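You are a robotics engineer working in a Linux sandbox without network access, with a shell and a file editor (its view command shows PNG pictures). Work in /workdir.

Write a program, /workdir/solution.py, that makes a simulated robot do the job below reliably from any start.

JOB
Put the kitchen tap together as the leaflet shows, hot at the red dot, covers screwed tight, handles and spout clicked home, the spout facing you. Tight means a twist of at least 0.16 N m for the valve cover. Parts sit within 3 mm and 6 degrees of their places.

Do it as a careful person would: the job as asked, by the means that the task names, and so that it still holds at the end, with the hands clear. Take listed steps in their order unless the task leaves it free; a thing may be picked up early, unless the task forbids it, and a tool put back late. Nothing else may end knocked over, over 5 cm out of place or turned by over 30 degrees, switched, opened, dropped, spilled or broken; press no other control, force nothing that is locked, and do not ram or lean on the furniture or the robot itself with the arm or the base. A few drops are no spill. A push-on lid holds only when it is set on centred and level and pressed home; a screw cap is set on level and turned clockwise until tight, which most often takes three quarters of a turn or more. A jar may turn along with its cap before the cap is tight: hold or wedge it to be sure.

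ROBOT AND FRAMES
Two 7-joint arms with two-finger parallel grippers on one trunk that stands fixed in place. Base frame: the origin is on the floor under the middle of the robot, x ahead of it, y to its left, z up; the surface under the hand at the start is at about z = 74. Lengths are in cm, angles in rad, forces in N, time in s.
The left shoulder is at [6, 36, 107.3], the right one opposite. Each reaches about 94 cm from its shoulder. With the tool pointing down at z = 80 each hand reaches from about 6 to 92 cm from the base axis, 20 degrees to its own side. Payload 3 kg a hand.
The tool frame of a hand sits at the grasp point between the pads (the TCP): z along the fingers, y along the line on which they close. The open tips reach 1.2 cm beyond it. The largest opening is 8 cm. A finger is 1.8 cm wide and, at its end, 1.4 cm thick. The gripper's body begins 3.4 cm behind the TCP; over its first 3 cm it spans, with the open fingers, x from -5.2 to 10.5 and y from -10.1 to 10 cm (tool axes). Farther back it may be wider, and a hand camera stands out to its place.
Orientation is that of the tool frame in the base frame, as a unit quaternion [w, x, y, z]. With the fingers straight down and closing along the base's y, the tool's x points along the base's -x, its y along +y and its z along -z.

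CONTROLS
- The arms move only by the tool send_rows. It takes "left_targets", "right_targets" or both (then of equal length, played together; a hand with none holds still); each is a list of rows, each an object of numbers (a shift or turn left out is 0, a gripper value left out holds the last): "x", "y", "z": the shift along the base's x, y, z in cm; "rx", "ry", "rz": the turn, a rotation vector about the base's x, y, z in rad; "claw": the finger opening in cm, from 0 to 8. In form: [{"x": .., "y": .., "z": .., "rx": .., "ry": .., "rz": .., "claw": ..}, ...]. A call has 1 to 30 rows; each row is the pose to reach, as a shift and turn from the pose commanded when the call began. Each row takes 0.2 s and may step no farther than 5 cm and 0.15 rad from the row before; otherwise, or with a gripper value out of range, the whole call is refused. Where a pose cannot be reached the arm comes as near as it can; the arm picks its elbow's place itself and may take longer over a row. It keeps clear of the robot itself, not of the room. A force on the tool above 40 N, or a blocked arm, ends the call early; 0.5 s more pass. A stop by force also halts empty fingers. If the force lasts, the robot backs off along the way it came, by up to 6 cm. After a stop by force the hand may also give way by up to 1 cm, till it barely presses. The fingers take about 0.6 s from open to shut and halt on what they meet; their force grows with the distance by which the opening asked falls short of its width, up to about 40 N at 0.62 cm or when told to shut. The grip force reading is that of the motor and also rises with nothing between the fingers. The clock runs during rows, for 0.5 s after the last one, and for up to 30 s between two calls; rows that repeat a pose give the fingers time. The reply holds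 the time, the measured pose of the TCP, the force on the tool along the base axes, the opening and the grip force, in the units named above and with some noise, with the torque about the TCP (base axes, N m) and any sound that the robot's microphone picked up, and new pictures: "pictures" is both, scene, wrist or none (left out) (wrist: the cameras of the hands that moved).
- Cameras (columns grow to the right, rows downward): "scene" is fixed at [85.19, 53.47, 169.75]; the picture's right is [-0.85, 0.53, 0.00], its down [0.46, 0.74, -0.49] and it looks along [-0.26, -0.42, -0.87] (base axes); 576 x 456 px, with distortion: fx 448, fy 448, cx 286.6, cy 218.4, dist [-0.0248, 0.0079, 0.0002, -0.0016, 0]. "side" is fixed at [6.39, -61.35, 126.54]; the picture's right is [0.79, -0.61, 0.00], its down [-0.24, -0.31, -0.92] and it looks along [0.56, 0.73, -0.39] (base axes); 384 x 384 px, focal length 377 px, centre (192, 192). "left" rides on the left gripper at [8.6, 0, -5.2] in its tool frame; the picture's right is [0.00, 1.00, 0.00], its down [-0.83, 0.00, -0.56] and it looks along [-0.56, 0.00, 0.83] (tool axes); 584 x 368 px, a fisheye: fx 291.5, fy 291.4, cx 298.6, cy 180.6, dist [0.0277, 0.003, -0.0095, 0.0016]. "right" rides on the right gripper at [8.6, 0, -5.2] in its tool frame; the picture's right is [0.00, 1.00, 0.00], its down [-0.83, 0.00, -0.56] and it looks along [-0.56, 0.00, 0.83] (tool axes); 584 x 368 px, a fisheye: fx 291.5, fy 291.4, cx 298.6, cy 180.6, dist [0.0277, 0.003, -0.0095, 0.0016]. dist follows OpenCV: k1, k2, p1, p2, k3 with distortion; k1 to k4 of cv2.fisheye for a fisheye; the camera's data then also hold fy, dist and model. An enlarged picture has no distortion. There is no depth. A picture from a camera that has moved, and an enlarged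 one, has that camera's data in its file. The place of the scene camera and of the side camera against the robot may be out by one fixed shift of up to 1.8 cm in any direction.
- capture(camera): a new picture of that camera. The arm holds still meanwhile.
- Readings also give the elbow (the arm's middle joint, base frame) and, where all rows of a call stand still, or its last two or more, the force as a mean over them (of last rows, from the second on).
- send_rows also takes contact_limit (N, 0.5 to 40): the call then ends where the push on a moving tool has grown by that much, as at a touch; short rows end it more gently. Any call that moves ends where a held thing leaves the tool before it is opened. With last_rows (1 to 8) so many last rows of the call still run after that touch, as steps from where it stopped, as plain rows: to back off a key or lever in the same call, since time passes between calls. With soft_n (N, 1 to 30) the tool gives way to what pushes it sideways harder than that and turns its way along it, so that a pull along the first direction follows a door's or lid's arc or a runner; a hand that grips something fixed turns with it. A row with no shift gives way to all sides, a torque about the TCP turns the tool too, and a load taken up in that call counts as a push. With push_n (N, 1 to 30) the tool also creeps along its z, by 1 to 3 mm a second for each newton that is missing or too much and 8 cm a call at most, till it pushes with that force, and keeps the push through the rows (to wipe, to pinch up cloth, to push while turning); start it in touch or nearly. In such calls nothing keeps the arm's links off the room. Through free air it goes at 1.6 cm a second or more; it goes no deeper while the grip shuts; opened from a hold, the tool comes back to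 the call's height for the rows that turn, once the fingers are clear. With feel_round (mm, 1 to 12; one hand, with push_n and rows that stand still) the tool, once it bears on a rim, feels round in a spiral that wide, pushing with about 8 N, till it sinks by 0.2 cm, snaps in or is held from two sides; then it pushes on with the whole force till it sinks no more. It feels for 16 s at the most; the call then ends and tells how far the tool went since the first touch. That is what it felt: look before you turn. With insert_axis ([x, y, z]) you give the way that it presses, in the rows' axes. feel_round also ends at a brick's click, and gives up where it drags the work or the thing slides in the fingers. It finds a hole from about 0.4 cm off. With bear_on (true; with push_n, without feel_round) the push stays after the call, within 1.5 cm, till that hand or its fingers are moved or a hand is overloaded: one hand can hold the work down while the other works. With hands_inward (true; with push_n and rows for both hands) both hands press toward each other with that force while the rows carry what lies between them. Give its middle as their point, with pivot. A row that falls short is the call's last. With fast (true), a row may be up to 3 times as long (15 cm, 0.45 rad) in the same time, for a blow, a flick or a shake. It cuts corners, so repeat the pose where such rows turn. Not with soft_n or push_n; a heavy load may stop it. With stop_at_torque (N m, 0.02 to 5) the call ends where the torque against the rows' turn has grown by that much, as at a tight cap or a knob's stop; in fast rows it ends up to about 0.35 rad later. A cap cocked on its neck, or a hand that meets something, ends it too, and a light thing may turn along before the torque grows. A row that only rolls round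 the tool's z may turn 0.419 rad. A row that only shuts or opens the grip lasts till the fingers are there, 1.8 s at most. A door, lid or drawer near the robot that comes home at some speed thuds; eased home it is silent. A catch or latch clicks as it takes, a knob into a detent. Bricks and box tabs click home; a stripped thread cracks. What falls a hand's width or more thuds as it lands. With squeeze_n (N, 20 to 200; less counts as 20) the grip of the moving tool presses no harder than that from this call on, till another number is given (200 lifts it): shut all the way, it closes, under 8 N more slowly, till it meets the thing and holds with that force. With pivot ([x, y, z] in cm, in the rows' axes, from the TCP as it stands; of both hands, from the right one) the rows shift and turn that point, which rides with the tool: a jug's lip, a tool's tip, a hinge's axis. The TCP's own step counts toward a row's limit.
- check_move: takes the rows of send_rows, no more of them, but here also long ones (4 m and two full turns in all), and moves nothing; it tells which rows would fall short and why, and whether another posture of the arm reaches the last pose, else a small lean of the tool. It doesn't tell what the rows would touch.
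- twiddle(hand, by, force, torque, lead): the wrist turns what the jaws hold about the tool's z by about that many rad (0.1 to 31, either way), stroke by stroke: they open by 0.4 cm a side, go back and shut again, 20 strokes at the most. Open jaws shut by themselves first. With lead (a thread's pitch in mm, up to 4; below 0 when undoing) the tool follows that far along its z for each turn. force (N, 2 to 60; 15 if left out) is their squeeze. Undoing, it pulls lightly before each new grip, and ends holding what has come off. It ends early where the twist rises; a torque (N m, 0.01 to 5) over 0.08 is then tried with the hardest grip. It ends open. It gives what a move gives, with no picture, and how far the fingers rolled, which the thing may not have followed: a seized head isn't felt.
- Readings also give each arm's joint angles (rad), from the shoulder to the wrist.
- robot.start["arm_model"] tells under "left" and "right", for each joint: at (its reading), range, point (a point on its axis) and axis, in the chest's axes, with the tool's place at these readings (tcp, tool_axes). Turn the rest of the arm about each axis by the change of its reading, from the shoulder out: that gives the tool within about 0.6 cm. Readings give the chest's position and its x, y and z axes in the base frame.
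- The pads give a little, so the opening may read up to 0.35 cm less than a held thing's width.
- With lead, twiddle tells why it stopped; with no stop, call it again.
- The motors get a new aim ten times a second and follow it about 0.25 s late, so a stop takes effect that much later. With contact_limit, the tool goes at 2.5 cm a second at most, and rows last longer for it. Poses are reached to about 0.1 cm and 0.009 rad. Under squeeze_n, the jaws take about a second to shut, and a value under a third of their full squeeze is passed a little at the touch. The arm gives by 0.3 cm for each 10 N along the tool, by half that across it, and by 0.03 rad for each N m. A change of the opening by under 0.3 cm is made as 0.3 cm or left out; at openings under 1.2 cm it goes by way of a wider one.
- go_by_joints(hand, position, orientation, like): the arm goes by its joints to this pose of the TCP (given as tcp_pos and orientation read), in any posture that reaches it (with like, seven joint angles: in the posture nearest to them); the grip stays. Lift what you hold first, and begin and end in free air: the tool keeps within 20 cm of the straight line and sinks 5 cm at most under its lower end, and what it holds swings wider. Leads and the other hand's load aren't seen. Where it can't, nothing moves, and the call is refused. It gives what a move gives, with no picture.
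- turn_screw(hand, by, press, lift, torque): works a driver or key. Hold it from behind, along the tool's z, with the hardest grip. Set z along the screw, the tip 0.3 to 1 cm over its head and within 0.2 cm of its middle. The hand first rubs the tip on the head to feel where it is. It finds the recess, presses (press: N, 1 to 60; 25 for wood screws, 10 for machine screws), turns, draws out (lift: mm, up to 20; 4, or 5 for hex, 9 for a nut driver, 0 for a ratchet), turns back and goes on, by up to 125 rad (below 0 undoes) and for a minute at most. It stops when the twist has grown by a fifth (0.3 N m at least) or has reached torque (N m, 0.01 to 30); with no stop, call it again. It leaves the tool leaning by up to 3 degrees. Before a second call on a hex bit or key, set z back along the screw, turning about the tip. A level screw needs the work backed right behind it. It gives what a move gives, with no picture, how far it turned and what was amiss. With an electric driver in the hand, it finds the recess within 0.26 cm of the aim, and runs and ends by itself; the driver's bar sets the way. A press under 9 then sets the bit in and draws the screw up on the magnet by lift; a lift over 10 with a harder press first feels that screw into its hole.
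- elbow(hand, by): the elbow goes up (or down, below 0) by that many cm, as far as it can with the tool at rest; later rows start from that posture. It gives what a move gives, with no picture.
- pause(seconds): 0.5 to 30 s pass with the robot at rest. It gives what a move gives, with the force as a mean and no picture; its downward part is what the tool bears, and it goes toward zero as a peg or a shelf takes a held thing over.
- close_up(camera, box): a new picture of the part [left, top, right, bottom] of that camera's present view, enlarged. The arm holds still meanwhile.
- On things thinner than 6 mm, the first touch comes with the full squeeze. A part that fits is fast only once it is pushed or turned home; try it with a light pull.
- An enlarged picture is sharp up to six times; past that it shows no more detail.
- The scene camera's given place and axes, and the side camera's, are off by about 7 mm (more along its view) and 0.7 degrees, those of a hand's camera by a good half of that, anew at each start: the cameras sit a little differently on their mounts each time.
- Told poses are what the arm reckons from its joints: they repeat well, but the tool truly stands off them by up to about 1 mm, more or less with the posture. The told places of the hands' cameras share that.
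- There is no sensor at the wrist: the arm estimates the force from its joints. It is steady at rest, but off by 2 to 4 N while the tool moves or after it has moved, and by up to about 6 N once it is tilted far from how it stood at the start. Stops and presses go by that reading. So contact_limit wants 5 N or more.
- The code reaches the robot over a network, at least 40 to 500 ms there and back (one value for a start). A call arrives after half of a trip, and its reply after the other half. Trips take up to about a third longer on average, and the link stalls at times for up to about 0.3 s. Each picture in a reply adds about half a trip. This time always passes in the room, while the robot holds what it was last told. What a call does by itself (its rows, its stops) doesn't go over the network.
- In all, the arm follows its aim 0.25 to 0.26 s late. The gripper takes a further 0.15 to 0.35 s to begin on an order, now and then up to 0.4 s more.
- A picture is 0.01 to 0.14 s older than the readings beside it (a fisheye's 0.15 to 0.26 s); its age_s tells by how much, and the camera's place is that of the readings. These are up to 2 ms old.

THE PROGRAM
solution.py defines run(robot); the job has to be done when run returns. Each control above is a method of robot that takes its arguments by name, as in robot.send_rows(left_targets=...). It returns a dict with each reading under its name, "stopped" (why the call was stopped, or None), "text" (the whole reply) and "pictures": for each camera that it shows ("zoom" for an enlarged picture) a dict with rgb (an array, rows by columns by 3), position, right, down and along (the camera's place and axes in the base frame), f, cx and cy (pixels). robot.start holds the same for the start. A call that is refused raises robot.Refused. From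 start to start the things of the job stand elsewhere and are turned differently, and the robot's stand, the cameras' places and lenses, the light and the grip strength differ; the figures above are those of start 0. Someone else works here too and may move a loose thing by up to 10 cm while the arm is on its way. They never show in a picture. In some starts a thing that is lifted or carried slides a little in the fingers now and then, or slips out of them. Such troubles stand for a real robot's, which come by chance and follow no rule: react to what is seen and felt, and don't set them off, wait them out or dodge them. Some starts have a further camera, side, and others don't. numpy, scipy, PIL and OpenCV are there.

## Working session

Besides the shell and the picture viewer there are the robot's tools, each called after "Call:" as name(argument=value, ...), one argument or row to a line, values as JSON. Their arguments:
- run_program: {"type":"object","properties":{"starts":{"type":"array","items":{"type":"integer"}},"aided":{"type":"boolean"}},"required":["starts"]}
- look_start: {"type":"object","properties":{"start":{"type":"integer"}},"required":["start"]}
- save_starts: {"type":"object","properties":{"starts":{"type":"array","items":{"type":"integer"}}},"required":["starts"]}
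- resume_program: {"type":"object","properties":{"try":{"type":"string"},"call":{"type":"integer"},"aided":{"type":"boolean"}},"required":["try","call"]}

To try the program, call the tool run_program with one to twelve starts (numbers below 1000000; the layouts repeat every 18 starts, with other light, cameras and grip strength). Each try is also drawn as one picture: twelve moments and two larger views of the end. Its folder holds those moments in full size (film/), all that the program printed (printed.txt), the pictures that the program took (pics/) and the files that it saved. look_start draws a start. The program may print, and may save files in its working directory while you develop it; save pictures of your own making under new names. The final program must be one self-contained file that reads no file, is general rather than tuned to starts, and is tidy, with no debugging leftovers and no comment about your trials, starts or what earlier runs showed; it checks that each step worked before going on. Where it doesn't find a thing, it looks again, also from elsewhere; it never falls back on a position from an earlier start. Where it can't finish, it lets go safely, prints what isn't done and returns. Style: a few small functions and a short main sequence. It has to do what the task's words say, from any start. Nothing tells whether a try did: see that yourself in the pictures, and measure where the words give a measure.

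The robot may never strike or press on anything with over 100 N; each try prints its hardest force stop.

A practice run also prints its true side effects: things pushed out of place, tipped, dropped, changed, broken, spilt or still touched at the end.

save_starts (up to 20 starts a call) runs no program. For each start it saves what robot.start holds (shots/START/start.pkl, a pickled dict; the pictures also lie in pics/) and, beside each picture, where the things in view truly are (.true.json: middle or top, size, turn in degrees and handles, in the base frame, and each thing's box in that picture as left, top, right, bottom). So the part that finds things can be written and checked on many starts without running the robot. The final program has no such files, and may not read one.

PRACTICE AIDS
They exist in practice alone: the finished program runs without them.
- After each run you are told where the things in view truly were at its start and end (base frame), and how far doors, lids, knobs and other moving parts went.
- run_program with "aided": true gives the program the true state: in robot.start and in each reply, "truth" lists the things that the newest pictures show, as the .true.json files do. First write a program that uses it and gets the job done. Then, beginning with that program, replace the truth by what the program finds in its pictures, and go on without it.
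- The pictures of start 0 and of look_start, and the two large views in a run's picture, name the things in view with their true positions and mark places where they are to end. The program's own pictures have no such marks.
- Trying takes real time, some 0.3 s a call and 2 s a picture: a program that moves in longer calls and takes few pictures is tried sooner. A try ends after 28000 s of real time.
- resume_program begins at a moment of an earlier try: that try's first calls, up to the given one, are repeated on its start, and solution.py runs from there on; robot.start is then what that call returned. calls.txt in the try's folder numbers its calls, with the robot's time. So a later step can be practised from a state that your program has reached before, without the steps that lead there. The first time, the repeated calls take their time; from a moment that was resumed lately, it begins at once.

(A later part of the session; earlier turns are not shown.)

```bash
cd /workdir/dev/src; cat 50_bench.py 60_plan.py
```

```text
# ---------------------------------------------------------------- the bench: what is where

WORK_AREA = np.array([(20, -62), (100, 66)])
TABLE_BEFORE_TAP = 41
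# For each round of looking: the points looked at (y for the left arm), distance, heading off the arm's own, slant.
ROUNDS = [[((58, 22), 46, 0, 0.45), ((78, 20), 42, 0, 0.3), ((94, 16), 46, 0.15, 0.6)],
          [((48, 12), 36, -0.9, 0.4), ((84, 4), 34, -0.7, 0.3), ((84, 38), 36, 0, 0.45), ((54, 44), 38, -0.6, 0.4)],
          [((42, 30), 40, -2.4, 0.4), ((68, 0), 32, -1.6, 0.45), ((76, 18), 34, -2.6, 0.2), ((70, 50), 38, 0.8, 0.4)]]


def in_work_area(points):
    return np.all((points[..., :2] > WORK_AREA[0]) & (points[..., :2] < WORK_AREA[1]), axis=-1)


def poses_on_table(xs, ys, yaws):
    return np.array([pose((x, y, TABLE), yaw * Z) for x, y, yaw in product(xs, ys, yaws)])


def landmarks(y):
    """The dot, the post's mouth and the middle socket's mouth, in the tap's frame."""
    return np.array([(DOT_X, y, BOARD_TOP), (0, y, 10.6), (0, 0, 9.8)])


def sight_tap(picture, T, reach):
    """The pose near T at which the tap suits one picture, whatever the error in the camera's place."""
    along = picture.pose[:3, 2]
    T = search(picture, TAP, [pose(k * reach * along) @ T for k in np.linspace(-0.9, 0.9, 9)], reach, along, 0.12)[0]
    return refine([picture], TAP, T, (0.3, 0.3, 0.3, 0.01, 0.01, 0.02), reaches=(0.25, 0.12, 0.06, 0.04))[1]


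class Bench:
    """The two arms and what they know of the table."""

    def __init__(self, robot):
        self.robot, self.arms = robot, [Arm(robot, "left"), Arm(robot, "right")]
        self.fixed, self.loose, self.fitted, self.post_y, self.tried = {}, [], {}, {}, []

    @property
    def tap(self):
        return self.fixed[TAP]

    def other(self, arm):
        return self.arms[arm is self.arms[0]]

    def seat(self, kind, place):
        return self.tap @ pose((0, self.post_y[place], kind.seat))

    def forget(self, part):
        self.loose = [other for other in self.loose if other is not part]

    def tries_at(self, T):
        return sum(np.allclose(T, other, atol=0.2) for other in self.tried)

    def obstacles(self, without=None, hand=None):
        """Points on all that is known to be on the table, and on one hand."""
        parts = [part for part in [*self.loose, *self.fitted.values()] if part is not without]
        things = [*self.fixed.items(), *((part.kind.shape, part.pose) for part in parts)]
        clouds = [np.empty((0, 3))] + [apply(T, shape.cloud) for shape, T in things]
        if hand:
            clouds += [apply(hand.pose, block(box[:3], box[3:], 2.5)) for box in BODY + finger_boxes(8)]
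            if hand.load:
                clouds.append(apply(hand.pose @ hand.load.pose, hand.load.kind.shape.cloud))
        return np.vstack(clouds)

    def travel(self, arm, goal):
        """Take an arm to a pose, no higher over the things than it needs to."""
        cloud = self.obstacles(hand=self.other(arm))

        def room(T):
            return min(arm.clearance(T, cloud, arm.reading("opening"), arm.load), arm.slack(T)[0] + 2)

        if room(arm.pose) < 0.5:
            arm.back_off()
        needed = np.clip(min(room(arm.pose), room(goal)) - 0.2, 0.2, 2.0)
        for height in (TABLE, 88, 94, 98, 103, 109, 116):
            stops = [arm.drawn_in(raised(T, max(0, height - T[2, 3]))) for T in (arm.pose, goal)] + [goal]
            if all(room(T) > needed for T in arm.route([arm.pose] + stops, step=2.5, turn=0.2)):
                arm.move(*stops)
                return arm.lift_elbow()
        raise Trouble(f"there is no free way for the {arm.side} arm")

    def park(self, arm):
        if norm(arm.pose[:3, 3] - arm.home) > 2:
            self.travel(arm, pose(arm.home) @ DOWN)

    def can_follow(self, arm, stops):
        self.park(self.other(arm))
        return arm.can_follow(stops)

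    def aim(self, arm, point, distance, heading, slant):
        """Turn an arm's camera on a point, as nearly from the given side and slant as there is room for."""
        cloud = self.obstacles(hand=self.other(arm))
        changes = sorted(product(np.arange(-6, 7) * 0.25, (0, 0.15, -0.15, 0.3, -0.3, 0.45), (0, 6, 12)),
                         key=lambda c: abs(c[0]) + 2 * abs(c[1]) + 0.1 * c[2])
        for turn, tilt, back in changes:
            T = viewpoint(point, distance + back, heading + turn, slant + tilt)
            if arm.reaches(T) and arm.clearance(T, cloud, arm.reading("opening")) > 3:
                return self.travel(arm, T)
        raise Trouble(f"the {arm.side} camera finds no place to look from")

    def stations(self, number):
        """Take the arms through a round of looking; yields the arm at each place."""
        for arm in self.arms:
            self.park(self.other(arm))
            for (x, y), distance, turn, slant in ROUNDS[number % len(ROUNDS)]:
                point = np.array([x, y * arm.sign, TABLE])
                self.aim(arm, point, distance, arm.heading(point) + turn * arm.sign, slant)
                yield arm

    def measure(self):
        """Find the tap, the rack and the leaflet, and calibrate both cameras on the tap."""
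        taken = []
        for number in range(len(ROUNDS)):
            for arm in self.stations(number):
                picture = arm.capture()
                if arm.table_tint is None:
                    arm.table_tint = np.median(picture.tint[:FINGER_ROW][in_work_area(picture.ground())[:FINGER_ROW]])
                taken.append((arm, picture, picture.things(arm.table_tint)))
            self.fixed = {}
            self.find_fixtures([view[1:] for view in taken])
            if TAP in self.fixed:
                break
        else:
            raise Trouble("the tap's body was not found")
        self.calibrate()
        for arm, picture, _ in taken:
            picture.pose = picture.told @ arm.mount
        self.find_fixtures([view[1:] for view in taken])

    def find_fixtures(self, views):
        def look_for(shape, frame, size, xs, ys, enough):
            if shape in self.fixed:
                grid = self.fixed[shape][None]
            else:
                grid = poses_on_table(np.arange(*xs, 2), np.arange(*ys, 2), np.linspace(-0.6, 0.6, 7))
            score, T = place_outline(views, frame, size, grid)
            if score > enough:
                self.fixed[shape] = T

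        if TAP not in self.fixed:
            look_for(TAP, pose(1.9 * Z), (6, 13.5), (45, 88), (-30, 36), 0.6)
        if TAP in self.fixed:
            look_for(RACK, pose(Z), (7.7, 3), (45, 92), (-50, 56), 0.6)
            look_for(LEAFLET, PAGE, (14.9, 21), (self.tap[0, 3] + 12, 108), (-30, 40), 0.3)

    def picture_tap(self, arm):
        """Enlarged pictures of both posts from several sides, each with the post's y."""
        taken = []
        for distance, turn, slant in ((38, 0, 0.4), (22, 1.2, 0.55), (20, 0, 0.6), (22, -1.2, 0.55), (28, -2.5, 0.3)):
            centre = apply(self.tap, 8 * Z)
            self.aim(arm, centre, distance, arm.heading(centre) + turn * arm.sign, slant)
            if not taken:
                picture, guesses = arm.look(centre, 15), [self.tap @ spin(a) for a in np.arange(-0.15, 0.16, 0.03)]
                T = search(picture, TAP, guesses, 3, cell=0.25)[0]
                self.fixed[TAP] = refine([picture], TAP, T, ON_TABLE, reaches=(0.5, 0.25, 0.12))[1]
            taken += [(arm, arm.look(apply(self.tap, [-1, 0.8 * y, 8]), 6.5), y) for y in (POST_Y, -POST_Y)]
        return taken

    def calibrate(self):
        """Solve for the tap's pose and for how each camera sits on its hand; see which post is the hot one."""
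        taken = []
        for arm in self.arms:
            self.park(self.other(arm))
            taken += self.picture_tap(arm)
        guess, x = self.tap, np.zeros(15)

        def misses(x):
            self.fixed[TAP] = guess @ pose((x[12], x[13], 0), x[14] * Z)
            for arm, (shift, turn) in zip(self.arms, x[:12].reshape(2, 2, 3)):
                arm.mount = pose(0.6 * shift, 0.01 * turn)
            rows = [0.3 * x[:12]]
            for (arm, picture, y), pixels in zip(taken, sightings):
                picture.pose, points = picture.told @ arm.mount, apply(self.tap, landmarks(y))
                rows.append((picture.project(points) - pixels).ravel() / picture.scale(points[1]) / 0.03)
            return np.concatenate(rows)

        for reach in (1.8, 0.4):
            sightings = [picture.project(apply(sight_tap(picture, self.tap, reach), landmarks(y)))
                         for _, picture, y in taken]
            x = least_squares(misses, x, loss="soft_l1").x
            if np.median(np.abs(misses(x))) > 6:
                raise Trouble("the pictures of the tap do not agree with each other")
        red_side = np.sign(sum(y * (picture.colours(pixels)[0, 0] @ [1, 0, -1])
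                               for (_, picture, y), pixels in zip(taken, sightings)))
        self.post_y = {"hot": POST_Y * red_side, "cold": -POST_Y * red_side, "middle": 0.0}

    def fixtures_in(self, picture, margin):
        things = [*self.fixed.items(), *((part.kind.shape, part.pose) for part in self.fitted.values())]
        return np.any([picture.mask(shape, T, margin) for shape, T in things], axis=0)

    def things_in(self, picture, arm):
        return picture.things(arm.table_tint) & ~self.fixtures_in(picture, 0.3)

    def scan(self, arm, near=None):
        """Bring the list of loose parts up to date with what an arm's camera shows (near a point, if one is given)."""
        picture = arm.capture()
        ground = picture.ground()
        on_table = in_work_area(ground) & (ground[..., 0] > self.tap[0, 3] - TABLE_BEFORE_TAP)
        in_view = on_table & (norm(ground - picture.eye) < 70)
        in_view[FINGER_ROW:] = in_view[:2] = False
        clear = in_view & ~self.fixtures_in(picture, 0.5)
        things = picture.things(arm.table_tint) & clear
        for part in self.loose:
            place = picture.mask(part.kind.shape, part.pose)
            in_plain_view = (clear & place).sum() > 0.7 * place.sum() > 0 and unit(picture.eye - part.middle)[2] > 0.7
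            bare = in_plain_view and (things & place).sum() < 0.15 * place.sum()
            if bare and agreement(picture, part.kind.shape, part.pose, 0.1, 0.3)[0] < 0.3:
                self.forget(part)
            else:
                things &= ~picture.mask(part.kind.shape, part.pose, 0.8)
        count, labels = cv2.connectedComponents(cv2.dilate(things.astype(np.uint8), np.ones((5, 5), np.uint8)))
        for label in sorted(range(1, count), key=lambda label: -(labels == label).sum()):
            points = picture.meet(np.argwhere(things & (labels == label))[:, ::-1], (TABLE + 1.8) * Z)
            if len(points) and len(points) > picture.scale(points[0]) ** 2 and in_view[labels == label].mean() > 0.97:
                (x, y), radius = cv2.minEnclosingCircle(points[:, :2].astype(np.float32))
                centre = np.array([x, y, TABLE + 1.8])
                if radius < 14 and (near is None or norm(centre - near) < 14 + radius):
                    part = self.identify(arm, centre, radius)
                    if part and not any(map(part.same_as, self.loose)):
                        self.loose = [other for other in self.loose if not part.overlaps(other)] + [part]
                        things &= ~picture.mask(part.kind.shape, part.pose, 0.8)

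    def identify(self, arm, centre, radius):
        """The part that a blob is, if any."""
        picture = arm.look(centre, max(radius + 3, 5.5))
        kinds, reach = ([SPOUT], 4) if radius > 6 else ([VALVE, COVER, HANDLE, BUSH], 2)
        score, part = recognise(picture, self.things_in(picture, arm), picture.project(centre), kinds, reach)
        return part if score > 0.55 else None

    def look_over(self, arm):
        """Scan the table under an arm's hand, from further sides while a part is not accounted for."""
        point = np.r_[arm.pose[:2, 3], TABLE]
        for turn in (0, 1.1, -1.1):
            self.aim(arm, point, 32, arm.heading(point) + turn * arm.sign, 0.3)
            self.scan(arm)
            if len(self.loose) + len(self.fitted) >= len(STEPS):
                break

    def look_on(self, spots, kind):
        """Look for a part near some spots off the table, where its colour does not give it away."""
        point, pictures = spots.mean(0), []
        arm = self.arms[int(point[1] < 0)]
        self.park(self.other(arm))
        for turn in (0, 1.1, -1.1):
            self.aim(arm, point, 30, arm.heading(point) + turn * arm.sign, 0.3)
            pictures.append(arm.look(point, norm(spots - point).max() + kind.shape.radius + 2))
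        score, T = find_by_outline(pictures, kind, spots)
        if score > 0.58 * kind.clarity:
            self.loose.append(Part(kind, T, max(colour_of(picture, kind, T) for picture in pictures)))

    def survey(self, number=0):
        for arm in self.stations(number):
            self.scan(arm)


# ---------------------------------------------------------------- choosing an arm and a grip

GAPE = 1.4  # how much wider than a part the jaws open round it
PITCHES = [pose(turn=a * Y) for a in turns(72)]


def in_tap(T):
    return T[2, 3] > TABLE + 6


def spans(part, spare):
    """Where the jaws may close on a part: frames with y along their line, each with a lead and the width there.

    The spare ones serve only to move it about on the table.
    """
    kind, lying = part.kind, np.sin(part.tilt) > 0.35 and part.kind is not HANDLE
    level = bearing(cross(Z, part.pose[:3, 2]) @ part.pose[:3, :3])
    for a in level + turns(2) if lying else kind.jaws + turns({VALVE: 12, SPOUT: 2}.get(kind, kind.alike)):
        corners = 0.4 if kind is VALVE and abs(np.sin(3 * a)) > 0.7 else 0
        for height, lead, width in [(kind.grip, kind.lead, kind.width + corners), *kind.spares * spare]:
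            yield part.pose @ round_the_bend(kind.bend) @ pose(height * Z, (a - np.pi / 2) * Z), lead, width
    if spare and lying and kind in (VALVE, COVER, BUSH):
        for a in bearing(part.pose[:3, 2]) + np.pi / 2 + turns(2):
            yield pose(part.middle, a * Z), 0.2, 2 * kind.shape.middle[2]


def grips(part, spare=False):
    """Tool poses that hold a part and are otherwise clear of it and of the table, each with the part's width."""
    for (across, lead, width), pitch in product(spans(part, spare), PITCHES):
        T = across @ pitch @ DOWN @ pose(-lead * Z)
        if angle(T[:3, 2], -Z) < (1.1 if in_tap(part.pose) else 0.9):
            T = raised(T, max(0, part.floor + 0.1 - lowest(T, finger_boxes(width + GAPE))))
            cloud = apply(inv(T), part.cloud)
            if distance_to_boxes(cloud, BODY) > 0.3 and distance_to_boxes(cloud, finger_boxes(width + 0.6)) > 0:
                yield T, width


def straddles(part):
    """Tool poses with a finger low down on each side of a part, however it lies, each with its width there."""
    shifts, pitches, leans = (0, 0.7, -0.7, 1.4, -1.4), np.linspace(-0.8, 0.8, 9), (0, 0.35, -0.35)
    for yaw, shift, pitch, lean in product(turns(24), shifts, pitches, leans):
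        T = pose(part.middle, yaw * Z) @ pose(shift * X, pitch * Y) @ pose(turn=lean * X) @ DOWN
        T = raised(T, part.floor + 0.3 - lowest(T, finger_boxes(5)))
        cloud = apply(inv(T), part.cloud)
        between = cloud[np.abs(cloud[:, 0]) < 1.2, 1]
        if len(between) > 8 and np.ptp(between) + GAPE < 8 and distance_to_boxes(cloud, BODY) > 0.3:
            T = T @ pose((between.min() + between.max()) / 2 * Y)
            yield raised(T, part.floor + 0.3 - lowest(T, finger_boxes(np.ptp(between) + GAPE))), np.ptp(between)


class Judge:
    """Rates tool poses among obstacles: 0 is ideal, infinity impossible."""

    def __init__(self, cloud):
        self.cloud, self.known = cloud, {}

    def __call__(self, arm, T, opening, short=0.0):
        key = (arm.side, (np.round(T, 2) + 0.0).tobytes(), opening, short)
            self.known[key] = self.rate(arm, T, opening, short)

    def rate(self, arm, T, opening, short):
        """The hand has to get from its hovering pose to within a height, short, of T."""
        if not (arm.reaches(T) and arm.reaches(hover(T)) and arm.reaches(raised(T, 4.5))):
            return np.inf
        room = np.inf
        for P in (raised(T, short), raised(T, 3), T @ pose(-3.5 * Z), hover(T)):
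            room = min(room, arm.clearance(P, self.cloud, opening))
            if room < 0.25:
                return np.inf
        stretch, twist = arm.slack(T)
        others = self.cloud[norm(self.cloud - T[:3, 3]) > 3]
        hidden = distance_to_segment(others, T[:3, 3], (hover(T) @ CAMERA)[:3, 3]).min() < 1.5
        from_far_side = max(0, arm.sign * T[1, 2] - 0.5)
        return (4 * angle(T[:3, 2], -Z) ** 2 + 0.15 * max(0, 5 - stretch) + max(0, 0.8 - twist) - 0.05 * twist
                + 2 * max(0, 1.3 - room) ** 2 + hidden + 8 * from_far_side)

    def putting(self, arm, goal, load, width):
        """Rates bringing a held part to a goal; one that does not click may be let go before it is quite home."""
        T = goal @ inv(load.pose)
        if load.kind is not SPOUT and angle(T[:3, 2], -Z) > 1.08:
            return np.inf
        return self(arm, T, width + GAPE, 0.4 * load.kind.depth * (in_tap(goal) and not load.kind.clicks))


@dataclass
class Carry:
    """An arm takes a part with its tool at take, where it is so wide (or by slack less), and brings it to goal."""
    cost: float
    arm: Arm
    part: Part
    take: np.ndarray
    width: float
    goal: np.ndarray
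    slack: float = 0.55


def carries(bench, judge, part, goals):
    """The ways of bringing a part to one of the goals, best first."""
    found = []
    for arm, (take, width) in product(bench.arms, grips(part, spare=not any(map(in_tap, goals)))):
        cost, load = judge(arm, take, width + GAPE), Part(part.kind, inv(take) @ part.pose)
        if cost < np.inf:
            cost += min(abs(width - part.kind.width), 1) + bench.tries_at(take)
            costs = [cost + judge.putting(arm, goal, load, width) for goal in goals]
            found += [Carry(costs[i], arm, part, take, width, goals[i]) for i in np.argsort(costs)[:2]]
    return sorted((carry for carry in found if carry.cost < np.inf), key=lambda carry: carry.cost)


def first_possible(bench, options):
    """The first of some carries that the robot says it can follow."""
    for carry in options[:30]:
        put = carry.goal @ inv(carry.part.pose) @ carry.take
        if bench.can_follow(carry.arm, [hover(carry.take), carry.take, hover(carry.take), hover(put), put]):
            return carry
    return None


def free_spot(bench, part):
    """The roomiest place for a part that both arms reach."""
    cloud, enough = bench.obstacles(without=part)[:, :2], part.kind.shape.radius + 14
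    return max(np.array(list(product(range(42, 61, 3), range(-30, 31, 3)))),
               key=lambda spot: min(norm(cloud - spot).min(), enough) - 0.1 * norm(spot - (51, 0)))


def free_places(bench, part, rests, height=0.0):
    """Poses for a part at the free spot, with the given tilts and rolls."""
    spot, poses = free_spot(bench, part), [T for rest in rests for T in part.kind.on_table(*rest)]
    return [pose(np.r_[spot - apply(T, part.kind.shape.middle)[:2], height]) @ T for T in poses]


def rests_near(kind, tilt):
    """The tilts and rolls in which a part with a given tilt would rest without being turned over."""
    nearest = min((rest[0] for rest in kind.rests), key=lambda other: abs(other - tilt))
    return [rest for rest in kind.rests if rest[0] == nearest]


def alike(kind, poses):
    return [T @ spin(a) for T in poses for a in turns(kind.alike)]


def plan_carry(bench, part, seat):
    """The best carry of a part: to its seat, or else to a place on the table from which it gets there more easily."""
    kind, judge = part.kind, Judge(bench.obstacles(without=part))
    stages = [alike(kind, [seat])]
    if STANDING in kind.rests:
        stages.append(alike(kind, free_places(bench, part, [STANDING])))
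    if part.tilt > 2.4:
        stages = [free_places(bench, part, [(1.66, kind.rests[1][1])], 0.6)]
    for goals in stages:
        carry = first_possible(bench, carries(bench, judge, part, goals))
        if carry:
            return carry
    places = free_places(bench, part, rests_near(kind, part.tilt))
    handy = [T for T in places if any(carries(bench, judge, Part(kind, T), goals) for goals in stages)]
    return first_possible(bench, carries(bench, judge, part, alike(kind, handy) if part.tilt > 2.4 else handy))


def plan_rescue(bench, part):
    """A carry into the open for a part that offers no proper grip as it lies; the jaws will turn it as they shut."""
    judge, spot, options = Judge(bench.obstacles(without=part)), free_spot(bench, part), []
    places = [pose([*spot, -part.floor], a * Z) @ pose([*-part.middle[:2], 0]) @ part.pose for a in turns(12)]
    for (take, width), arm in product(straddles(part), bench.arms):
        awkward = 0.3 * width + norm(take[:2, 3] - part.middle[:2]) + 6 * abs(take[2, 1]) + 2 * bench.tries_at(take)
        options.append(Carry(judge(arm, take, width + GAPE) + awkward, arm, part, take, width, places[0], width - 0.6))
    options = sorted((carry for carry in options if carry.cost < np.inf), key=lambda carry: carry.cost)[:30]
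    for carry in options:
        load = Part(part.kind, inv(carry.take) @ part.pose)
        carry.goal = min(places, key=lambda goal: judge.putting(carry.arm, goal, load, carry.width))
    return first_possible(bench, options)


def plan_clearing(bench, part):
    """A carry that takes a neighbour out of the way of a part."""
    for other in sorted(bench.loose, key=lambda other: norm(other.cloud - part.middle).min()):
        if other is not part and norm(other.cloud - part.middle).min() < 13:
            places = free_places(bench, other, rests_near(other.kind, other.tilt))
            carry = first_possible(bench, carries(bench, Judge(bench.obstacles(without=other)), other, places))
            if carry:
                return carry
    return None


def plan_return(bench, arm):
    """Where to put a held part back on the table: the usual way up if the hand can do that, or else as it is held."""
    part, judge, up = arm.load, Judge(bench.obstacles()), -arm.load.pose[2, :3]

    def cost(goal):
        return judge.putting(arm, goal, part, arm.gape - GAPE)

    for rests in (rests_near(part.kind, 0), [(angle(up, Z), np.arctan2(up[0], up[1]))]):
        goal = min(alike(part.kind, free_places(bench, part, rests)), key=cost)
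        if cost(goal) < np.inf:
            return goal
    raise Trouble(f"there is no place to put the {part.kind.name} down")


def plan_touch(bench, part, poses, opening):
    """The best arm, and the best of some tool poses, for working on a part in the tap."""
    judge = Judge(bench.obstacles(without=part))
    options = [(arm, T) for arm in bench.arms for T in poses if judge(arm, T, opening) < np.inf]
    options.sort(key=lambda item: judge(*item, opening) + 0.01 * norm(item[0].pose - item[1]).sum())
    for arm, T in options[:30]:
        if bench.can_follow(arm, [hover(T), T]):
            return arm, T
    raise Trouble(f"no hand gets at the {part.kind.name}")
```

```bash
cd /workdir/dev/src; cat 70_steps.py
```

```text
# ---------------------------------------------------------------- taking a part

def find(bench, kind, place):
    """The loose part for a place: the one of its colour, or most to its side. Looks round again if none is known."""
    colour = place if kind.marks else ""

    def known():
        return [part for part in bench.loose if part.kind is kind and part.colour in (colour, "")]

    for number in range(1, len(ROUNDS) + 2):
        if not known():
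            bench.survey(number)
        for shape in filter(bench.fixed.__contains__, LEDGES):
            if not known():
                bench.look_on(apply(bench.fixed[shape], LEDGES[shape]), kind)
        if known():
            return max(known(), key=lambda part: (part.colour == colour, part.middle[1] * bench.post_y[place]))
    raise Missing(f"the {kind.name} is nowhere to be seen")


def check_place(bench, arm, part):
    """Look at a loose part and correct its pose."""
    kind, before = part.kind, part.pose
    picture = arm.look(part.middle, kind.shape.radius + 1.5)
    against_fixtures = picture.mask(kind.shape, before) & bench.fixtures_in(picture, 0.3)
    score, part.pose = settle(picture, bench.things_in(picture, arm) | against_fixtures, kind, before, 1.0, tries=3)
    if score < 0.35 or part not in bench.loose:
        bench.forget(part)
        raise Trouble(f"the {kind.name} is not where it was")
    if angle(part.pose[:3, 2], before[:3, 2]) > 1:
        raise Trouble(f"the {kind.name} lies the other way round")
    if kind.alike > 6 and np.sin(part.tilt) < 0.1:
        part.pose[:3, :3] = before[:3, :3]


def close_on(bench, arm, part, take, width):
    """Shut the jaws on a part on the table, looking at it on the way down."""
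    grip = inv(part.pose) @ take
    bench.tried.append(take)
    bench.park(bench.other(arm))
    arm.open(width + GAPE)
    bench.travel(arm, hover(take))
    bench.scan(arm, near=part.middle)
    for distance in (4.5, 0):
        check_place(bench, arm, part)
        if arm.clearance(part.pose @ grip, bench.obstacles(without=part), arm.gape) < 0.1:
            raise Trouble(f"something is in the way of the {part.kind.name}")
        arm.move(part.pose @ grip @ pose(-distance * Z), step=0.5, contact_limit=9)
    arm.shut()
    bench.forget(part)


def pick(bench, carry):
    """Take a part up from the table."""
    arm, part, centred = carry.arm, carry.part, inv(carry.take) @ carry.part.pose
    close_on(bench, arm, part, carry.take, carry.width)
    if not -carry.slack < arm.reading("opening") - carry.width < 0.9:
        raise Trouble(f"the jaws did not close on the {part.kind.name}")
    arm.load = Part(part.kind, inv(arm.pose) @ part.pose, part.colour)
    arm.load.pose[1, 3] = centred[1, 3]
    arm.back_off()


def check_load(arm):
    """Look at the part in the jaws and correct its pose there if it has slid; returns whether it was made out."""
    part, tool, kind = arm.load, arm.pose, arm.load.kind
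    picture, held = arm.look(apply(tool, part.middle), kind.shape.radius + 1), tool @ part.pose
    y = arm.reading("opening") / 2 + 0.85
    shape = kind.shape.behind([Rod(*apply(inv(part.pose), [(0, y, -4), (0, y, 1.2)]), 0.9, **PLAIN) for y in (y, -y)])
    score, T = refine([picture], shape, held, (0.02, 0.02, 0.2, 0, 0, 0.03), tool)
    rolls = (0, np.pi / 6) if kind is VALVE else (0,)
    guesses = [tool @ pose(turn=a * Y) @ part.pose @ spin(roll) for a in np.arange(-0.6, 0.61, 0.06) for roll in rolls]
    guess = search(picture, shape, guesses, 0.9, unit(tool[:3, 3] - picture.eye))[0]
    slid_score, slid = refine([picture], shape, guess, (0.2, 0.05, 0.2, 0.01, 0.1, 0.03), tool)
    if slid_score > score + 0.1:
        score, T = slid_score, slid
    if score < 0.45 * kind.clarity:
        return False
    part.pose, part.colour = inv(tool) @ T, part.colour or colour_of(picture, kind, T)
    return True


# ---------------------------------------------------------------- putting it in, or down

def push(arm, T, beyond, limit, wiggle=0.0):
    """Go straight down through a pose until the push reaches a limit; returns the height left over that pose."""
    way = arm.pose[2, 3] - T[2, 3] + beyond
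    start = pose(np.r_[T[:2, 3] - arm.pose[:2, 3], 0]) @ arm.pose
    steps = np.linspace(0, way, min(30, int(abs(way) / 0.1) + 2))
    path = [raised(start, -step) @ spin(wiggle * np.sin(8 * step)) for step in steps]
    stopped = arm.send(rows_for(path, arm.pose), contact_limit=limit)
    left = arm.pose[2, 3] - T[2, 3]
    if not stopped and left + beyond > 0.25:
        arm.send([{"z": float(left + beyond)}])
    return left


def let_go(arm):
    """Open the jaws and back off from the part."""
    arm.open(max(arm.gape, arm.reading("opening") + 1))
    arm.move(arm.pose @ pose(-4 * Z), hover(arm.pose), step=1.5)


def set_down(bench, arm, goal):
    """Put the held part on the table, and see how it comes to rest."""
    part = arm.load
    bench.park(bench.other(arm))
    bench.travel(arm, hover(goal @ inv(part.pose)))
    if part.kind is not SPOUT:
        check_load(arm)
    T = goal @ inv(part.pose)
    arm.move(raised(T, 2), step=0.5, contact_limit=9)
    push(arm, T, 0.2, 6)
    let_go(arm)
    bench.look_over(arm)


def socket_shift(bench, pictures, kind, place):
    """How far the socket for a part shows from where the tap's pose puts it."""
    shape, height = {VALVE: (POST, 0), COVER: (VALVE_HEAD, VALVE.seat), HANDLE: (STEM, VALVE.seat),
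                     BUSH: (SOCKET, 0), SPOUT: (FLANGE, BUSH.seat)}[kind]
    T = bench.fitted[VALVE, place].pose if kind is COVER else bench.tap @ pose((0, bench.post_y[place], height))
    guesses = [pose((x, y, 0)) @ T for x, y in product(np.linspace(-0.4, 0.4, 9), repeat=2)]
    guess = max(guesses, key=lambda T: sum(agreement(picture, shape, T, 0.06)[0] for picture in pictures))
    score, seen = refine(pictures, shape, guess, (0.1, 0.1, 0, 0, 0, 0.05))
    return pose(seen[:3, 3] - T[:3, 3]) if score > 0.45 else np.eye(4)


def sight_spout(bench, arm, goal):
    """See the held spout with the other hand's camera, from two sides; returns the pictures that show the bush."""
    other, part, tool = bench.other(arm), arm.load, arm.pose
    point, close, wide = apply(goal, 6 * Z), [], []
    for turn in (0.3, -0.7):
        bench.aim(other, point, 30, other.heading(point) + turn * other.sign, 0.9)
        close.append(other.look(point, 5))
        wide.append(other.look(apply(tool, part.middle), 14))
    slides = [round_the_bend(SPOUT.bend) @ spin(roll) @ round_the_bend(slide - SPOUT.bend)
              for slide, roll in product(np.arange(-0.16, 0.17, 0.08), (-0.12, 0, 0.12))]
    guesses = [tool @ pose(turn=a * Y) @ part.pose @ slide for a in np.arange(-0.4, 0.41, 0.04) for slide in slides]
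    guesses.sort(key=lambda T: -sum(agreement(picture, SPOUT.shape, T, 0.2, 0.4)[0] for picture in wide))
    fits = [refine(wide, SPOUT.shape, T, [0.3] * 3 + [0.05] * 3, reaches=(reach, 0.4, 0.25, 0.25, 0.12, 0.08))
            for T, reach in product(guesses[:4], (0.8, 0.4))]
    score, T = refine(close, SPIGOT, best_fit(fits)[1], (0.1, 0.1, 0.1, 0, 0, 0))
    if score < 0.4:
        raise Trouble("the spout does not sit well in the jaws")
    part.pose = inv(tool) @ T
    return close


def line_up(bench, arm, goal, place):
    """Bring the held part over its socket; returns the tool pose at which it will be home."""
    part, kind = arm.load, arm.load.kind
    if kind is SPOUT:
        bench.travel(arm, raised(goal @ inv(part.pose), kind.depth + 3))
        pictures = sight_spout(bench, arm, goal)
    else:
        bench.travel(arm, hover(goal @ inv(part.pose)))
        pictures = [arm.look(apply(goal, (kind.depth - 1) * Z), 4)]
        if not check_load(arm) or part.colour not in (place, ""):
            raise Trouble(f"the {kind.name} in the jaws is not as it should be")
    if Judge(bench.obstacles()).putting(arm, raised(goal, 0.2), part, arm.reading("opening") - 1) == np.inf:
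        raise Trouble(f"the {kind.name} has slid too far in the jaws")
    home = socket_shift(bench, pictures, kind, place) @ goal @ inv(part.pose)
    arm.move(raised(home, kind.depth + 2), step=1)
    arm.move(raised(home, kind.depth + 0.8), step=0.5, contact_limit=9)
    return home


def insert(bench, arm, goal, place):
    """Lower the held part into its socket, feeling for it if need be, and let go."""
    kind, arm.clicks = arm.load.kind, 0
    for attempt in range(3):
        home = line_up(bench, arm, goal, place)
        part = bench.fitted[kind, place] = Part(kind, goal)
        left = push(arm, home, 0.4, 8)
        if left > kind.depth - 0.45:
            arm.send([{}] * 2, push_n=12, feel_round=2 + attempt, insert_axis=[0, 0, -1])
            left = arm.pose[2, 3] - home[2, 3]
        if left < kind.depth - 0.45 and norm(arm.pose[:2, 3] - home[:2, 3]) < 0.4:
            if kind.clicks and not arm.clicks:
                push(arm, raised(arm.pose, -left), 1.8, 30)
            part.fast = arm.clicks > 0 or kind is VALVE
            return let_go(arm)
        del bench.fitted[kind, place]
        arm.move(raised(arm.pose, 2), step=1)
    raise Trouble(f"the {kind.name} does not go into its place")


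def fetch(bench, kind, place):
    """Bring a part from the table into its place, by way of other places on the table if need be."""
    for _ in range(6):
        part, seat = find(bench, kind, place), bench.seat(kind, place)
        carry = plan_carry(bench, part, seat) or plan_rescue(bench, part) or plan_clearing(bench, part)
        if not carry:
            bench.forget(part)
            break
        pick(bench, carry)
        if in_tap(carry.goal):
            return insert(bench, carry.arm, carry.goal, place)
        set_down(bench, carry.arm, carry.goal)
    raise Trouble(f"no way is found to bring the {kind.name} to its place")


# ---------------------------------------------------------------- making it fast

def faults(part, seen):
    """Whether a part in the tap, as it is seen, stands too high, and whether it stands askew."""
    high = seen[2, 3] - part.pose[2, 3] > (0.45 if part.kind.clicks else 0.25)
    return high, part.kind.clicks and abs(rotvec(seen @ inv(part.pose))[2]) > 0.08


def inspect(bench, part):
    """The pose in which a camera sees a part in the tap, if it does; in doubt it looks from three sides."""
    kind, shape, fits = part.kind, {VALVE: VALVE_HEAD, BUSH: FLANGE}.get(part.kind, part.kind.shape), []
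    point, cell = apply(part.pose, shape.middle + Z), max(0.08, 0.012 * shape.radius)
    yaws = np.arange(-0.52, 0.53, 2 * cell / shape.radius) if kind.alike <= 6 else [0]
    guesses = [raised(part.pose, z) @ spin(a) for z, a in product(np.arange(0, kind.depth + 0.3, 1.5 * cell), yaws)]
    arm = min(bench.arms, key=lambda arm: norm(arm.pose[:3, 3] - point))
    bench.park(bench.other(arm))
    for turn in (0, 0.8, -0.8):
        bench.aim(arm, point, 16 + 1.4 * shape.radius, arm.heading(point) + turn * arm.sign, 0.7)
        picture = arm.look(point, shape.radius + 2)
        fits += [refine([picture], shape, T, (0.02, 0.02, 0.2, 0, 0, 0.05))
                 for T in search(picture, shape, guesses, 0, cell=cell)[:5]]
        score, T = best_fit(fits)
        seen = T if score > 0.6 * kind.clarity else None
        if seen is not None and not (part.fast and any(faults(part, seen))):
            break
    return seen


def approach(bench, part, poses, opening, height):
    """Bring a hand to a height over the best of some poses at a part in the tap; returns the arm and that pose."""
    arm, T = plan_touch(bench, part, poses, opening)
    arm.open(opening)
    bench.travel(arm, hover(T))
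    arm.move(T @ pose(-height * Z), step=0.5, contact_limit=9)
    arm.clicks = 0
    return arm, T


def from_above(part, height):
    return [pose(apply(part.pose, height * Z), a * Z) @ DOWN for a in turns(36)]


def screw_tight(bench, part):
    """Turn a cover until the twist shows that it is tight."""
    arm, _ = approach(bench, part, from_above(part, 2.45), COVER.width + GAPE, 0)
    for _ in range(3):
        arm.reply = arm.robot.twiddle(hand=arm.side, by=31, force=20, torque=0.35, lead=1.5)
        part.fast = "torque" in (arm.reply["stopped"] or "")
        if part.fast:
            break
    arm.open(COVER.width + GAPE)
    arm.back_off()


def press_home(bench, part):
    """Press on top of a part with the finger tips."""
    top, opening = {VALVE: (3.13, 1.3), HANDLE: (3.2, 0), BUSH: (2.9, 1.5)}[part.kind]
    arm, T = approach(bench, part, from_above(part, top + 1.22), opening, part.kind.depth + 0.5)
    push(arm, T, 0, 7)
    push(arm, T, 1.8, 30)
    part.fast = part.fast or arm.clicks > 0 or not part.kind.clicks
    arm.back_off()


def press_by_flange(bench, part, seen):
    """Take the bush by its flange and work it down, so that it does not give way with a jolt."""
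    arm, T = approach(bench, part, from_above(part, 3.57), BUSH.width + GAPE, seen[2, 3] - part.pose[2, 3])
    arm.shut()
    push(arm, T, 1.8, 30, wiggle=0.07)
    part.fast = True
    let_go(arm)


def reseat(bench, kind, place, seen):
    """Draw a part that sits wrongly straight out of the tap, and put it in again."""
    poses = [T for T, _ in grips(Part(kind, seen))]
    arm, T = approach(bench, bench.fitted[kind, place], poses, kind.width + GAPE, 0)
    arm.shut()
    arm.move(raised(arm.pose, kind.depth + 1.5), step=0.15)
    if arm.reading("opening") < kind.width - 0.55:
        raise Trouble(f"the {kind.name} does not come out")
    arm.load = Part(kind, inv(T) @ seen)
    insert(bench, arm, bench.fitted.pop((kind, place)).pose, place)


def make_fast(bench, kind, place):
    """Screw or press a part home, until it is seen to be there."""
    for _ in range(4):
        part = bench.fitted[kind, place]
        seen = inspect(bench, part)
        if seen is None:
            bench.look_on(apply(part.pose, np.outer(np.arange(kind.depth, 0, -0.3), Z)), kind)
            del bench.fitted[kind, place]
            raise Trouble(f"the {kind.name} is not in its place")
        high, askew = faults(part, seen)
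        if part.fast and not high and not askew:
            part.pose[:3, :3] = seen[:3, :3]
            return
        if askew or kind is SPOUT:
            reseat(bench, kind, place, seen)
        elif kind is COVER:
            screw_tight(bench, part)
        elif kind is BUSH and not part.fast:
            press_by_flange(bench, part, seen)
        else:
            press_home(bench, part)
    raise Missing(f"the {kind.name} does not go home")


def square_up(bench, place):
    """See that a handle still stands square to the board, and turn it back if it has been brushed."""
    part = bench.fitted[HANDLE, place]
    for _ in range(3):
        seen = inspect(bench, part)
        if seen is None:
            raise Trouble(f"the {place} handle does not show")
        off = wrap(4 * bearing((inv(bench.tap) @ seen)[:, 0])) / 4
        if abs(off) < 0.06:
            return
        arm, T = approach(bench, part, [T for T, _ in grips(Part(HANDLE, seen))], HANDLE.width + GAPE, 0)
        arm.shut()
        arm.move(seen @ spin(-off) @ inv(seen) @ T, stop_at_torque=0.6)
        let_go(arm)
    raise Missing(f"the {place} handle does not stay square")


# ---------------------------------------------------------------- the job

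def recover(bench):
    """Put down what is still held, get the hands clear and look at the place again."""
    for arm in bench.arms:
        arm.untwist()
        arm.lift_elbow()
        if arm.load:
            held = Part(arm.load.kind, arm.pose @ arm.load.pose)
            bench.fitted = {key: part for key, part in bench.fitted.items()
                            if part.kind is not held.kind or norm(part.middle[:2] - held.middle[:2]) > 2 or part.fast}
            arm.back_off()
            set_down(bench, arm, plan_return(bench, arm))
        elif arm.pose[2, 3] < TABLE + 30 and bench.post_y:
            arm.open(arm.gape)
            arm.back_off()
            bench.look_over(arm)


def install(bench, kind, place):
    """One step of the leaflet."""
    if (kind, place) not in bench.fitted:
        fetch(bench, kind, place)
    make_fast(bench, kind, place)


def persist(bench, step, *arguments):
    """Do a step, and try it again after a mishap."""
    for attempt in range(8):
        try:
            if attempt:
                recover(bench)
            return step(bench, *arguments)
        except (Trouble, bench.robot.Refused) as trouble:
            print(f"Trying again: {trouble}.")
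    raise Missing("a step failed again and again")


def withdraw(bench):
    """Leave nothing in the hands, and take them clear."""
    if any(arm.load for arm in bench.arms):
        recover(bench)
    for arm in bench.arms:
        bench.park(arm)


def run(robot):
    bench, to_do = Bench(robot), list(STEPS)
    try:
        persist(bench, Bench.measure)
        persist(bench, Bench.survey)
        while to_do:
            persist(bench, install, *to_do[0])
            to_do.pop(0)
        for place in ("hot", "cold"):
            persist(bench, square_up, place)
        print("The tap is together.")
    except Missing as reason:
        left = ", ".join(f"{place} {kind.name}" for kind, place in to_do)
        print(f"Stopped: {reason}. Not done: {left or 'the last check of the handles'}.")
    try:
        persist(bench, withdraw)
    except Missing:
        print("The hands could not be taken clear.")
```

```bash
cd /workdir/dev; cat t32.py; echo ------; cat t37.py; echo -----; cat t40.py; cat ed.py; cat build.py
```

```text
from tools import *
d=load('/workdir/runs/068_start101/120_noplan.pkl');b=bench_of(d)
part=[p for p in b.loose if np.allclose(p.pose,d['part'][1])][0]
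print(b.tap[:3,3],bearing(b.tap[:3,0]),b.fixed[LEAFLET][:3,3],b.post_y,part.pose[:3,3],[(p.kind.name,p.middle.round(1)) for p in b.loose], b.fixed[RACK][:3,3])
cloud=b.obstacles(without=part);out=[]
for arm in b.arms:
  for T,w in grips(part,True):
    if arm.reaches(T) and arm.reaches(raised(T,4.5)):
        out.append((arm.clearance(T,cloud,w+GAPE),arm.side,arm.coordinates(T).round(2),np.round(arm.slack(T),1),w,[round(arm.clearance(P,cloud,w+GAPE),2) for P in (raised(T, 3), T @ pose(-3.5 * Z), hover(T))],arm.reaches(hover(T))))
out.sort(key=lambda o:-o[0])
for o in out[:10]: print(o)
------
from tools import *
from scipy.optimize import differential_evolution
d=load('/workdir/runs/068_start101/120_noplan.pkl');b=bench_of(d)
part=[p for p in b.loose if np.allclose(p.pose,d['part'][1])][0]
cloud=b.obstacles(without=part);cloud=cloud[norm(cloud-part.middle)<50]
for arm in b.arms:
  for maxlean,maxoff in ((0.01,0.01),(0.35,0.01),(0.35,1.9),(0.7,1.9)):
    def mk(x):
        yaw,pitch,lean,off,sh=x;op=3.8+1.0+2*abs(off)
        T=pose(part.middle,yaw*Z)@pose((sh,off,0),pitch*Y)@pose(turn=lean*X)@DOWN
        tip=apply(T,0.6*Z);T=pose(np.r_[(T[:3,3]-tip)[:2],0])@T
        return raised(T,1.8-lowest(T,finger_boxes(op))-(abs(np.sin(lean))*op)*.8),op
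    def f(x):
        T,op=mk(x);s,t=arm.slack(T)
        return -min(arm.clearance(T,cloud,op),(s-.6),(t-.15)*5)
    r=differential_evolution(f,[(-np.pi,np.pi),(-1.1,1.1),(-maxlean,maxlean),(-maxoff,maxoff),(-.5,.5)],popsize=25,maxiter=25,seed=0,polish=False)
    T,op=mk(r.x);print(arm.side,maxlean,maxoff,round(-r.fun,2),r.x.round(2),arm.coordinates(T).round(2),[round(arm.clearance(P,cloud,op),2) for P in (raised(T, 3), T @ pose(-3.5 * Z), hover(T))],np.round(arm.slack(T),1))
-----
from tools import *
cases=pickle.load(open('far.pkl','rb'));k=int(sys.argv[1]);res={}
only=[int(a) for a in sys.argv[2:]]
for i,(f,T) in enumerate(cases):
    if (only and i not in only) or (not only and i%2!=k): continue
    d=load(f);b=bench_of(d);part=[p for p in b.loose if np.allclose(p.pose,d['part'][1])][0];part.pose=T
    j=Judge(b.obstacles(without=part))
    how='grip' if any(j(a,P,w+GAPE)<np.inf for P,w in grips(part,True) for a in b.arms) else 'rescue' if plan_rescue(b,part) else 'clear' if plan_clearing(b,part) else 'none'
    res[how]=res.get(how,0)+1
    if how!='grip' or only: print(i,how,f[14:26],part.kind.name,part.middle[:2].round(1),apply(inv(b.tap),part.middle)[:2].round(1),flush=True)
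print(res)
def sub(f,a,b):
    import glob
    p=glob.glob(f'/workdir/dev/src/{f}*.py')[0]
    s=open(p).read();assert s.count(a)==1,(f,a,s.count(a));open(p,'w').write(s.replace(a,b))
def between(f,a,b,new):
    import glob
    p=glob.glob(f'/workdir/dev/src/{f}*.py')[0]
    s=open(p).read();assert s.count(a)==1,(f,a,s.count(a));i=s.index(a);j=s.index(b,i) if b else len(s)
    open(p,'w').write(s[:i]+new+s[j:])
import sys,glob
src=''.join(open(f).read() for f in sorted(glob.glob('/workdir/dev/src/*.py')))
src=src.rstrip()+'\n'
for extra in sys.argv[1:]: src+='\n\n'+open('/workdir/dev/'+extra).read()
open('/workdir/solution.py','w').write(src)
compile(src,'s','exec')
```

```bash
cd /workdir/dev; timeout 300 python3 t32.py | cut -c1-220; timeout 280 python3 t37.py
```

```text
[74.487  8.951 74.   ] -0.00039761404749785295 [92.794 13.806 74.   ] {'hot': np.float64(7.5), 'cold': np.float64(-7.5), 'middle': 0.0} [88.912 16.29  74.   ] [('spout', array([ 82. , -15.6,  75.2])), ('bush', array([88.
(np.float64(-1.0194518472470362), 'left', array([88.43, 16.42, 76.87, -0.23, -0.84,  0.  , -3.4 ]), array([4.2, 0.5]), 3.3, [np.float64(-1.03), np.float64(0.0), np.float64(0.0)], np.True_)
(np.float64(-1.0520638631014734), 'left', array([88.45, 16.29, 76.91, -0.  , -0.79,  0.  , -3.14]), array([3.8, 0.8]), 3.3, [np.float64(-1.15), np.float64(0.0), np.float64(0.0)], np.True_)
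(np.float64(-1.23598776481069), 'left', array([88.47, 16.41, 76.91, -0.2 , -0.76,  0.  , -3.4 ]), array([4.3, 0.5]), 3.3, [np.float64(-1.64), np.float64(0.0), np.float64(0.0)], np.True_)
(np.float64(-1.3055190091737945), 'left', array([88.7 , 16.65, 76.95, -0.6 , -0.35,  0.  , -1.05]), array([1.1, 2.7]), 3.3, [np.float64(0.35), np.float64(0.0), np.float64(0.0)], np.True_)
(np.float64(-1.3688702436707096), 'left', array([88.73, 16.61, 76.98, -0.53, -0.31,  0.  , -1.05]), array([0.8, 2.7]), 3.3, [np.float64(0.43), np.float64(0.0), np.float64(0.0)], np.True_)
(np.float64(-1.6865746699413044), 'left', array([88.68, 16.69, 76.91, -0.68, -0.39,  0.  , -1.05]), array([1.4, 2.7]), 3.3, [np.float64(0.15), np.float64(0.0), np.float64(0.46)], np.True_)
(np.float64(-1.6865746699413044), 'left', array([88.47, 16.41, 76.91, -0.2 , -0.76,  0.  , -0.26]), array([4.3, 2.1]), 3.3, [np.float64(-1.64), np.float64(0.0), np.float64(0.0)], np.True_)
(np.float64(-1.6865746699413044), 'left', array([88.45, 16.29, 76.91, -0.  , -0.79,  0.  , -0.  ]), array([3.8, 1.8]), 3.3, [np.float64(-1.15), np.float64(0.0), np.float64(0.0)], np.True_)
(np.float64(-1.7018818752506375), 'left', array([88.41, 16.29, 76.87, -0.  , -0.87,  0.  , -3.14]), array([3.4, 0.8]), 3.3, [np.float64(-0.54), np.float64(0.0), np.float64(0.0)], np.True_)
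(np.float64(-1.7893553057974323), 'left', array([88.51, 16.4 , 76.95, -0.18, -0.67,  0.  , -0.26]), array([4.1, 2.1]), 3.3, [np.float64(-2.07), np.float64(-0.32), np.float64(0.0)], np.True_)
left 0.01 0.01 0.0 [ 3.04  0.99  0.01 -0.01  0.37] [88.05 16.41 77.22 -0.11 -0.98  0.   -3.25] [np.float64(0.0), np.float64(0.0), np.float64(0.0)] [1.8 0.7]
left 0.35 0.01 0.0 [ 2.57  0.94 -0.33 -0.    0.4 ] [88.09 16.61 76.73 -0.16 -0.96  0.   -3.55] [np.float64(0.0), np.float64(0.0), np.float64(0.0)] [0.7 0.3]
left 0.35 1.9 0.0 [-1.55 -0.59  0.19 -1.06 -0.42] [87.72 17.03 77.05 -0.58 -0.22  0.   -1.49] [np.float64(0.11), np.float64(0.36), np.float64(0.94)] [0.6 2.2]
left 0.7 1.9 0.0 [-2.82  0.72  0.23 -1.75  0.39] [87.59 17.86 76.76 -0.02 -0.75  0.   -2.91] [np.float64(0.0), np.float64(0.0), np.float64(0.0)] [5. 1.]
right 0.01 0.01 -7.81 [-2.58  0.88 -0.    0.    0.5 ] [88.1  15.79 77.29  0.47 -0.75  0.    3.71] [np.float64(-4.55), np.float64(-2.61), np.float64(-0.79)] [-7.2  0.5]
right 0.35 0.01 -7.82 [-2.57  0.88 -0.    0.    0.5 ] [88.1  15.79 77.29  0.47 -0.74  0.    3.71] [np.float64(-4.6), np.float64(-2.65), np.float64(-0.8)] [-7.2  0.5]
right 0.35 1.9 -7.32 [-2.03  0.74  0.35 -1.89  0.49] [86.65 16.46 76.4   0.46 -0.65  0.    4.12] [np.float64(-5.16), np.float64(-2.84), np.float64(-0.57)] [-6.7  0.1]
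right 0.7 1.9 -6.98 [-0.47 -0.53  0.69 -1.86 -0.46] [87.28 14.62 75.91  0.44 -0.72  0.   -0.27] [np.float64(-3.5), np.float64(-1.61), np.float64(-0.21)] [-6.4  1.3]
```

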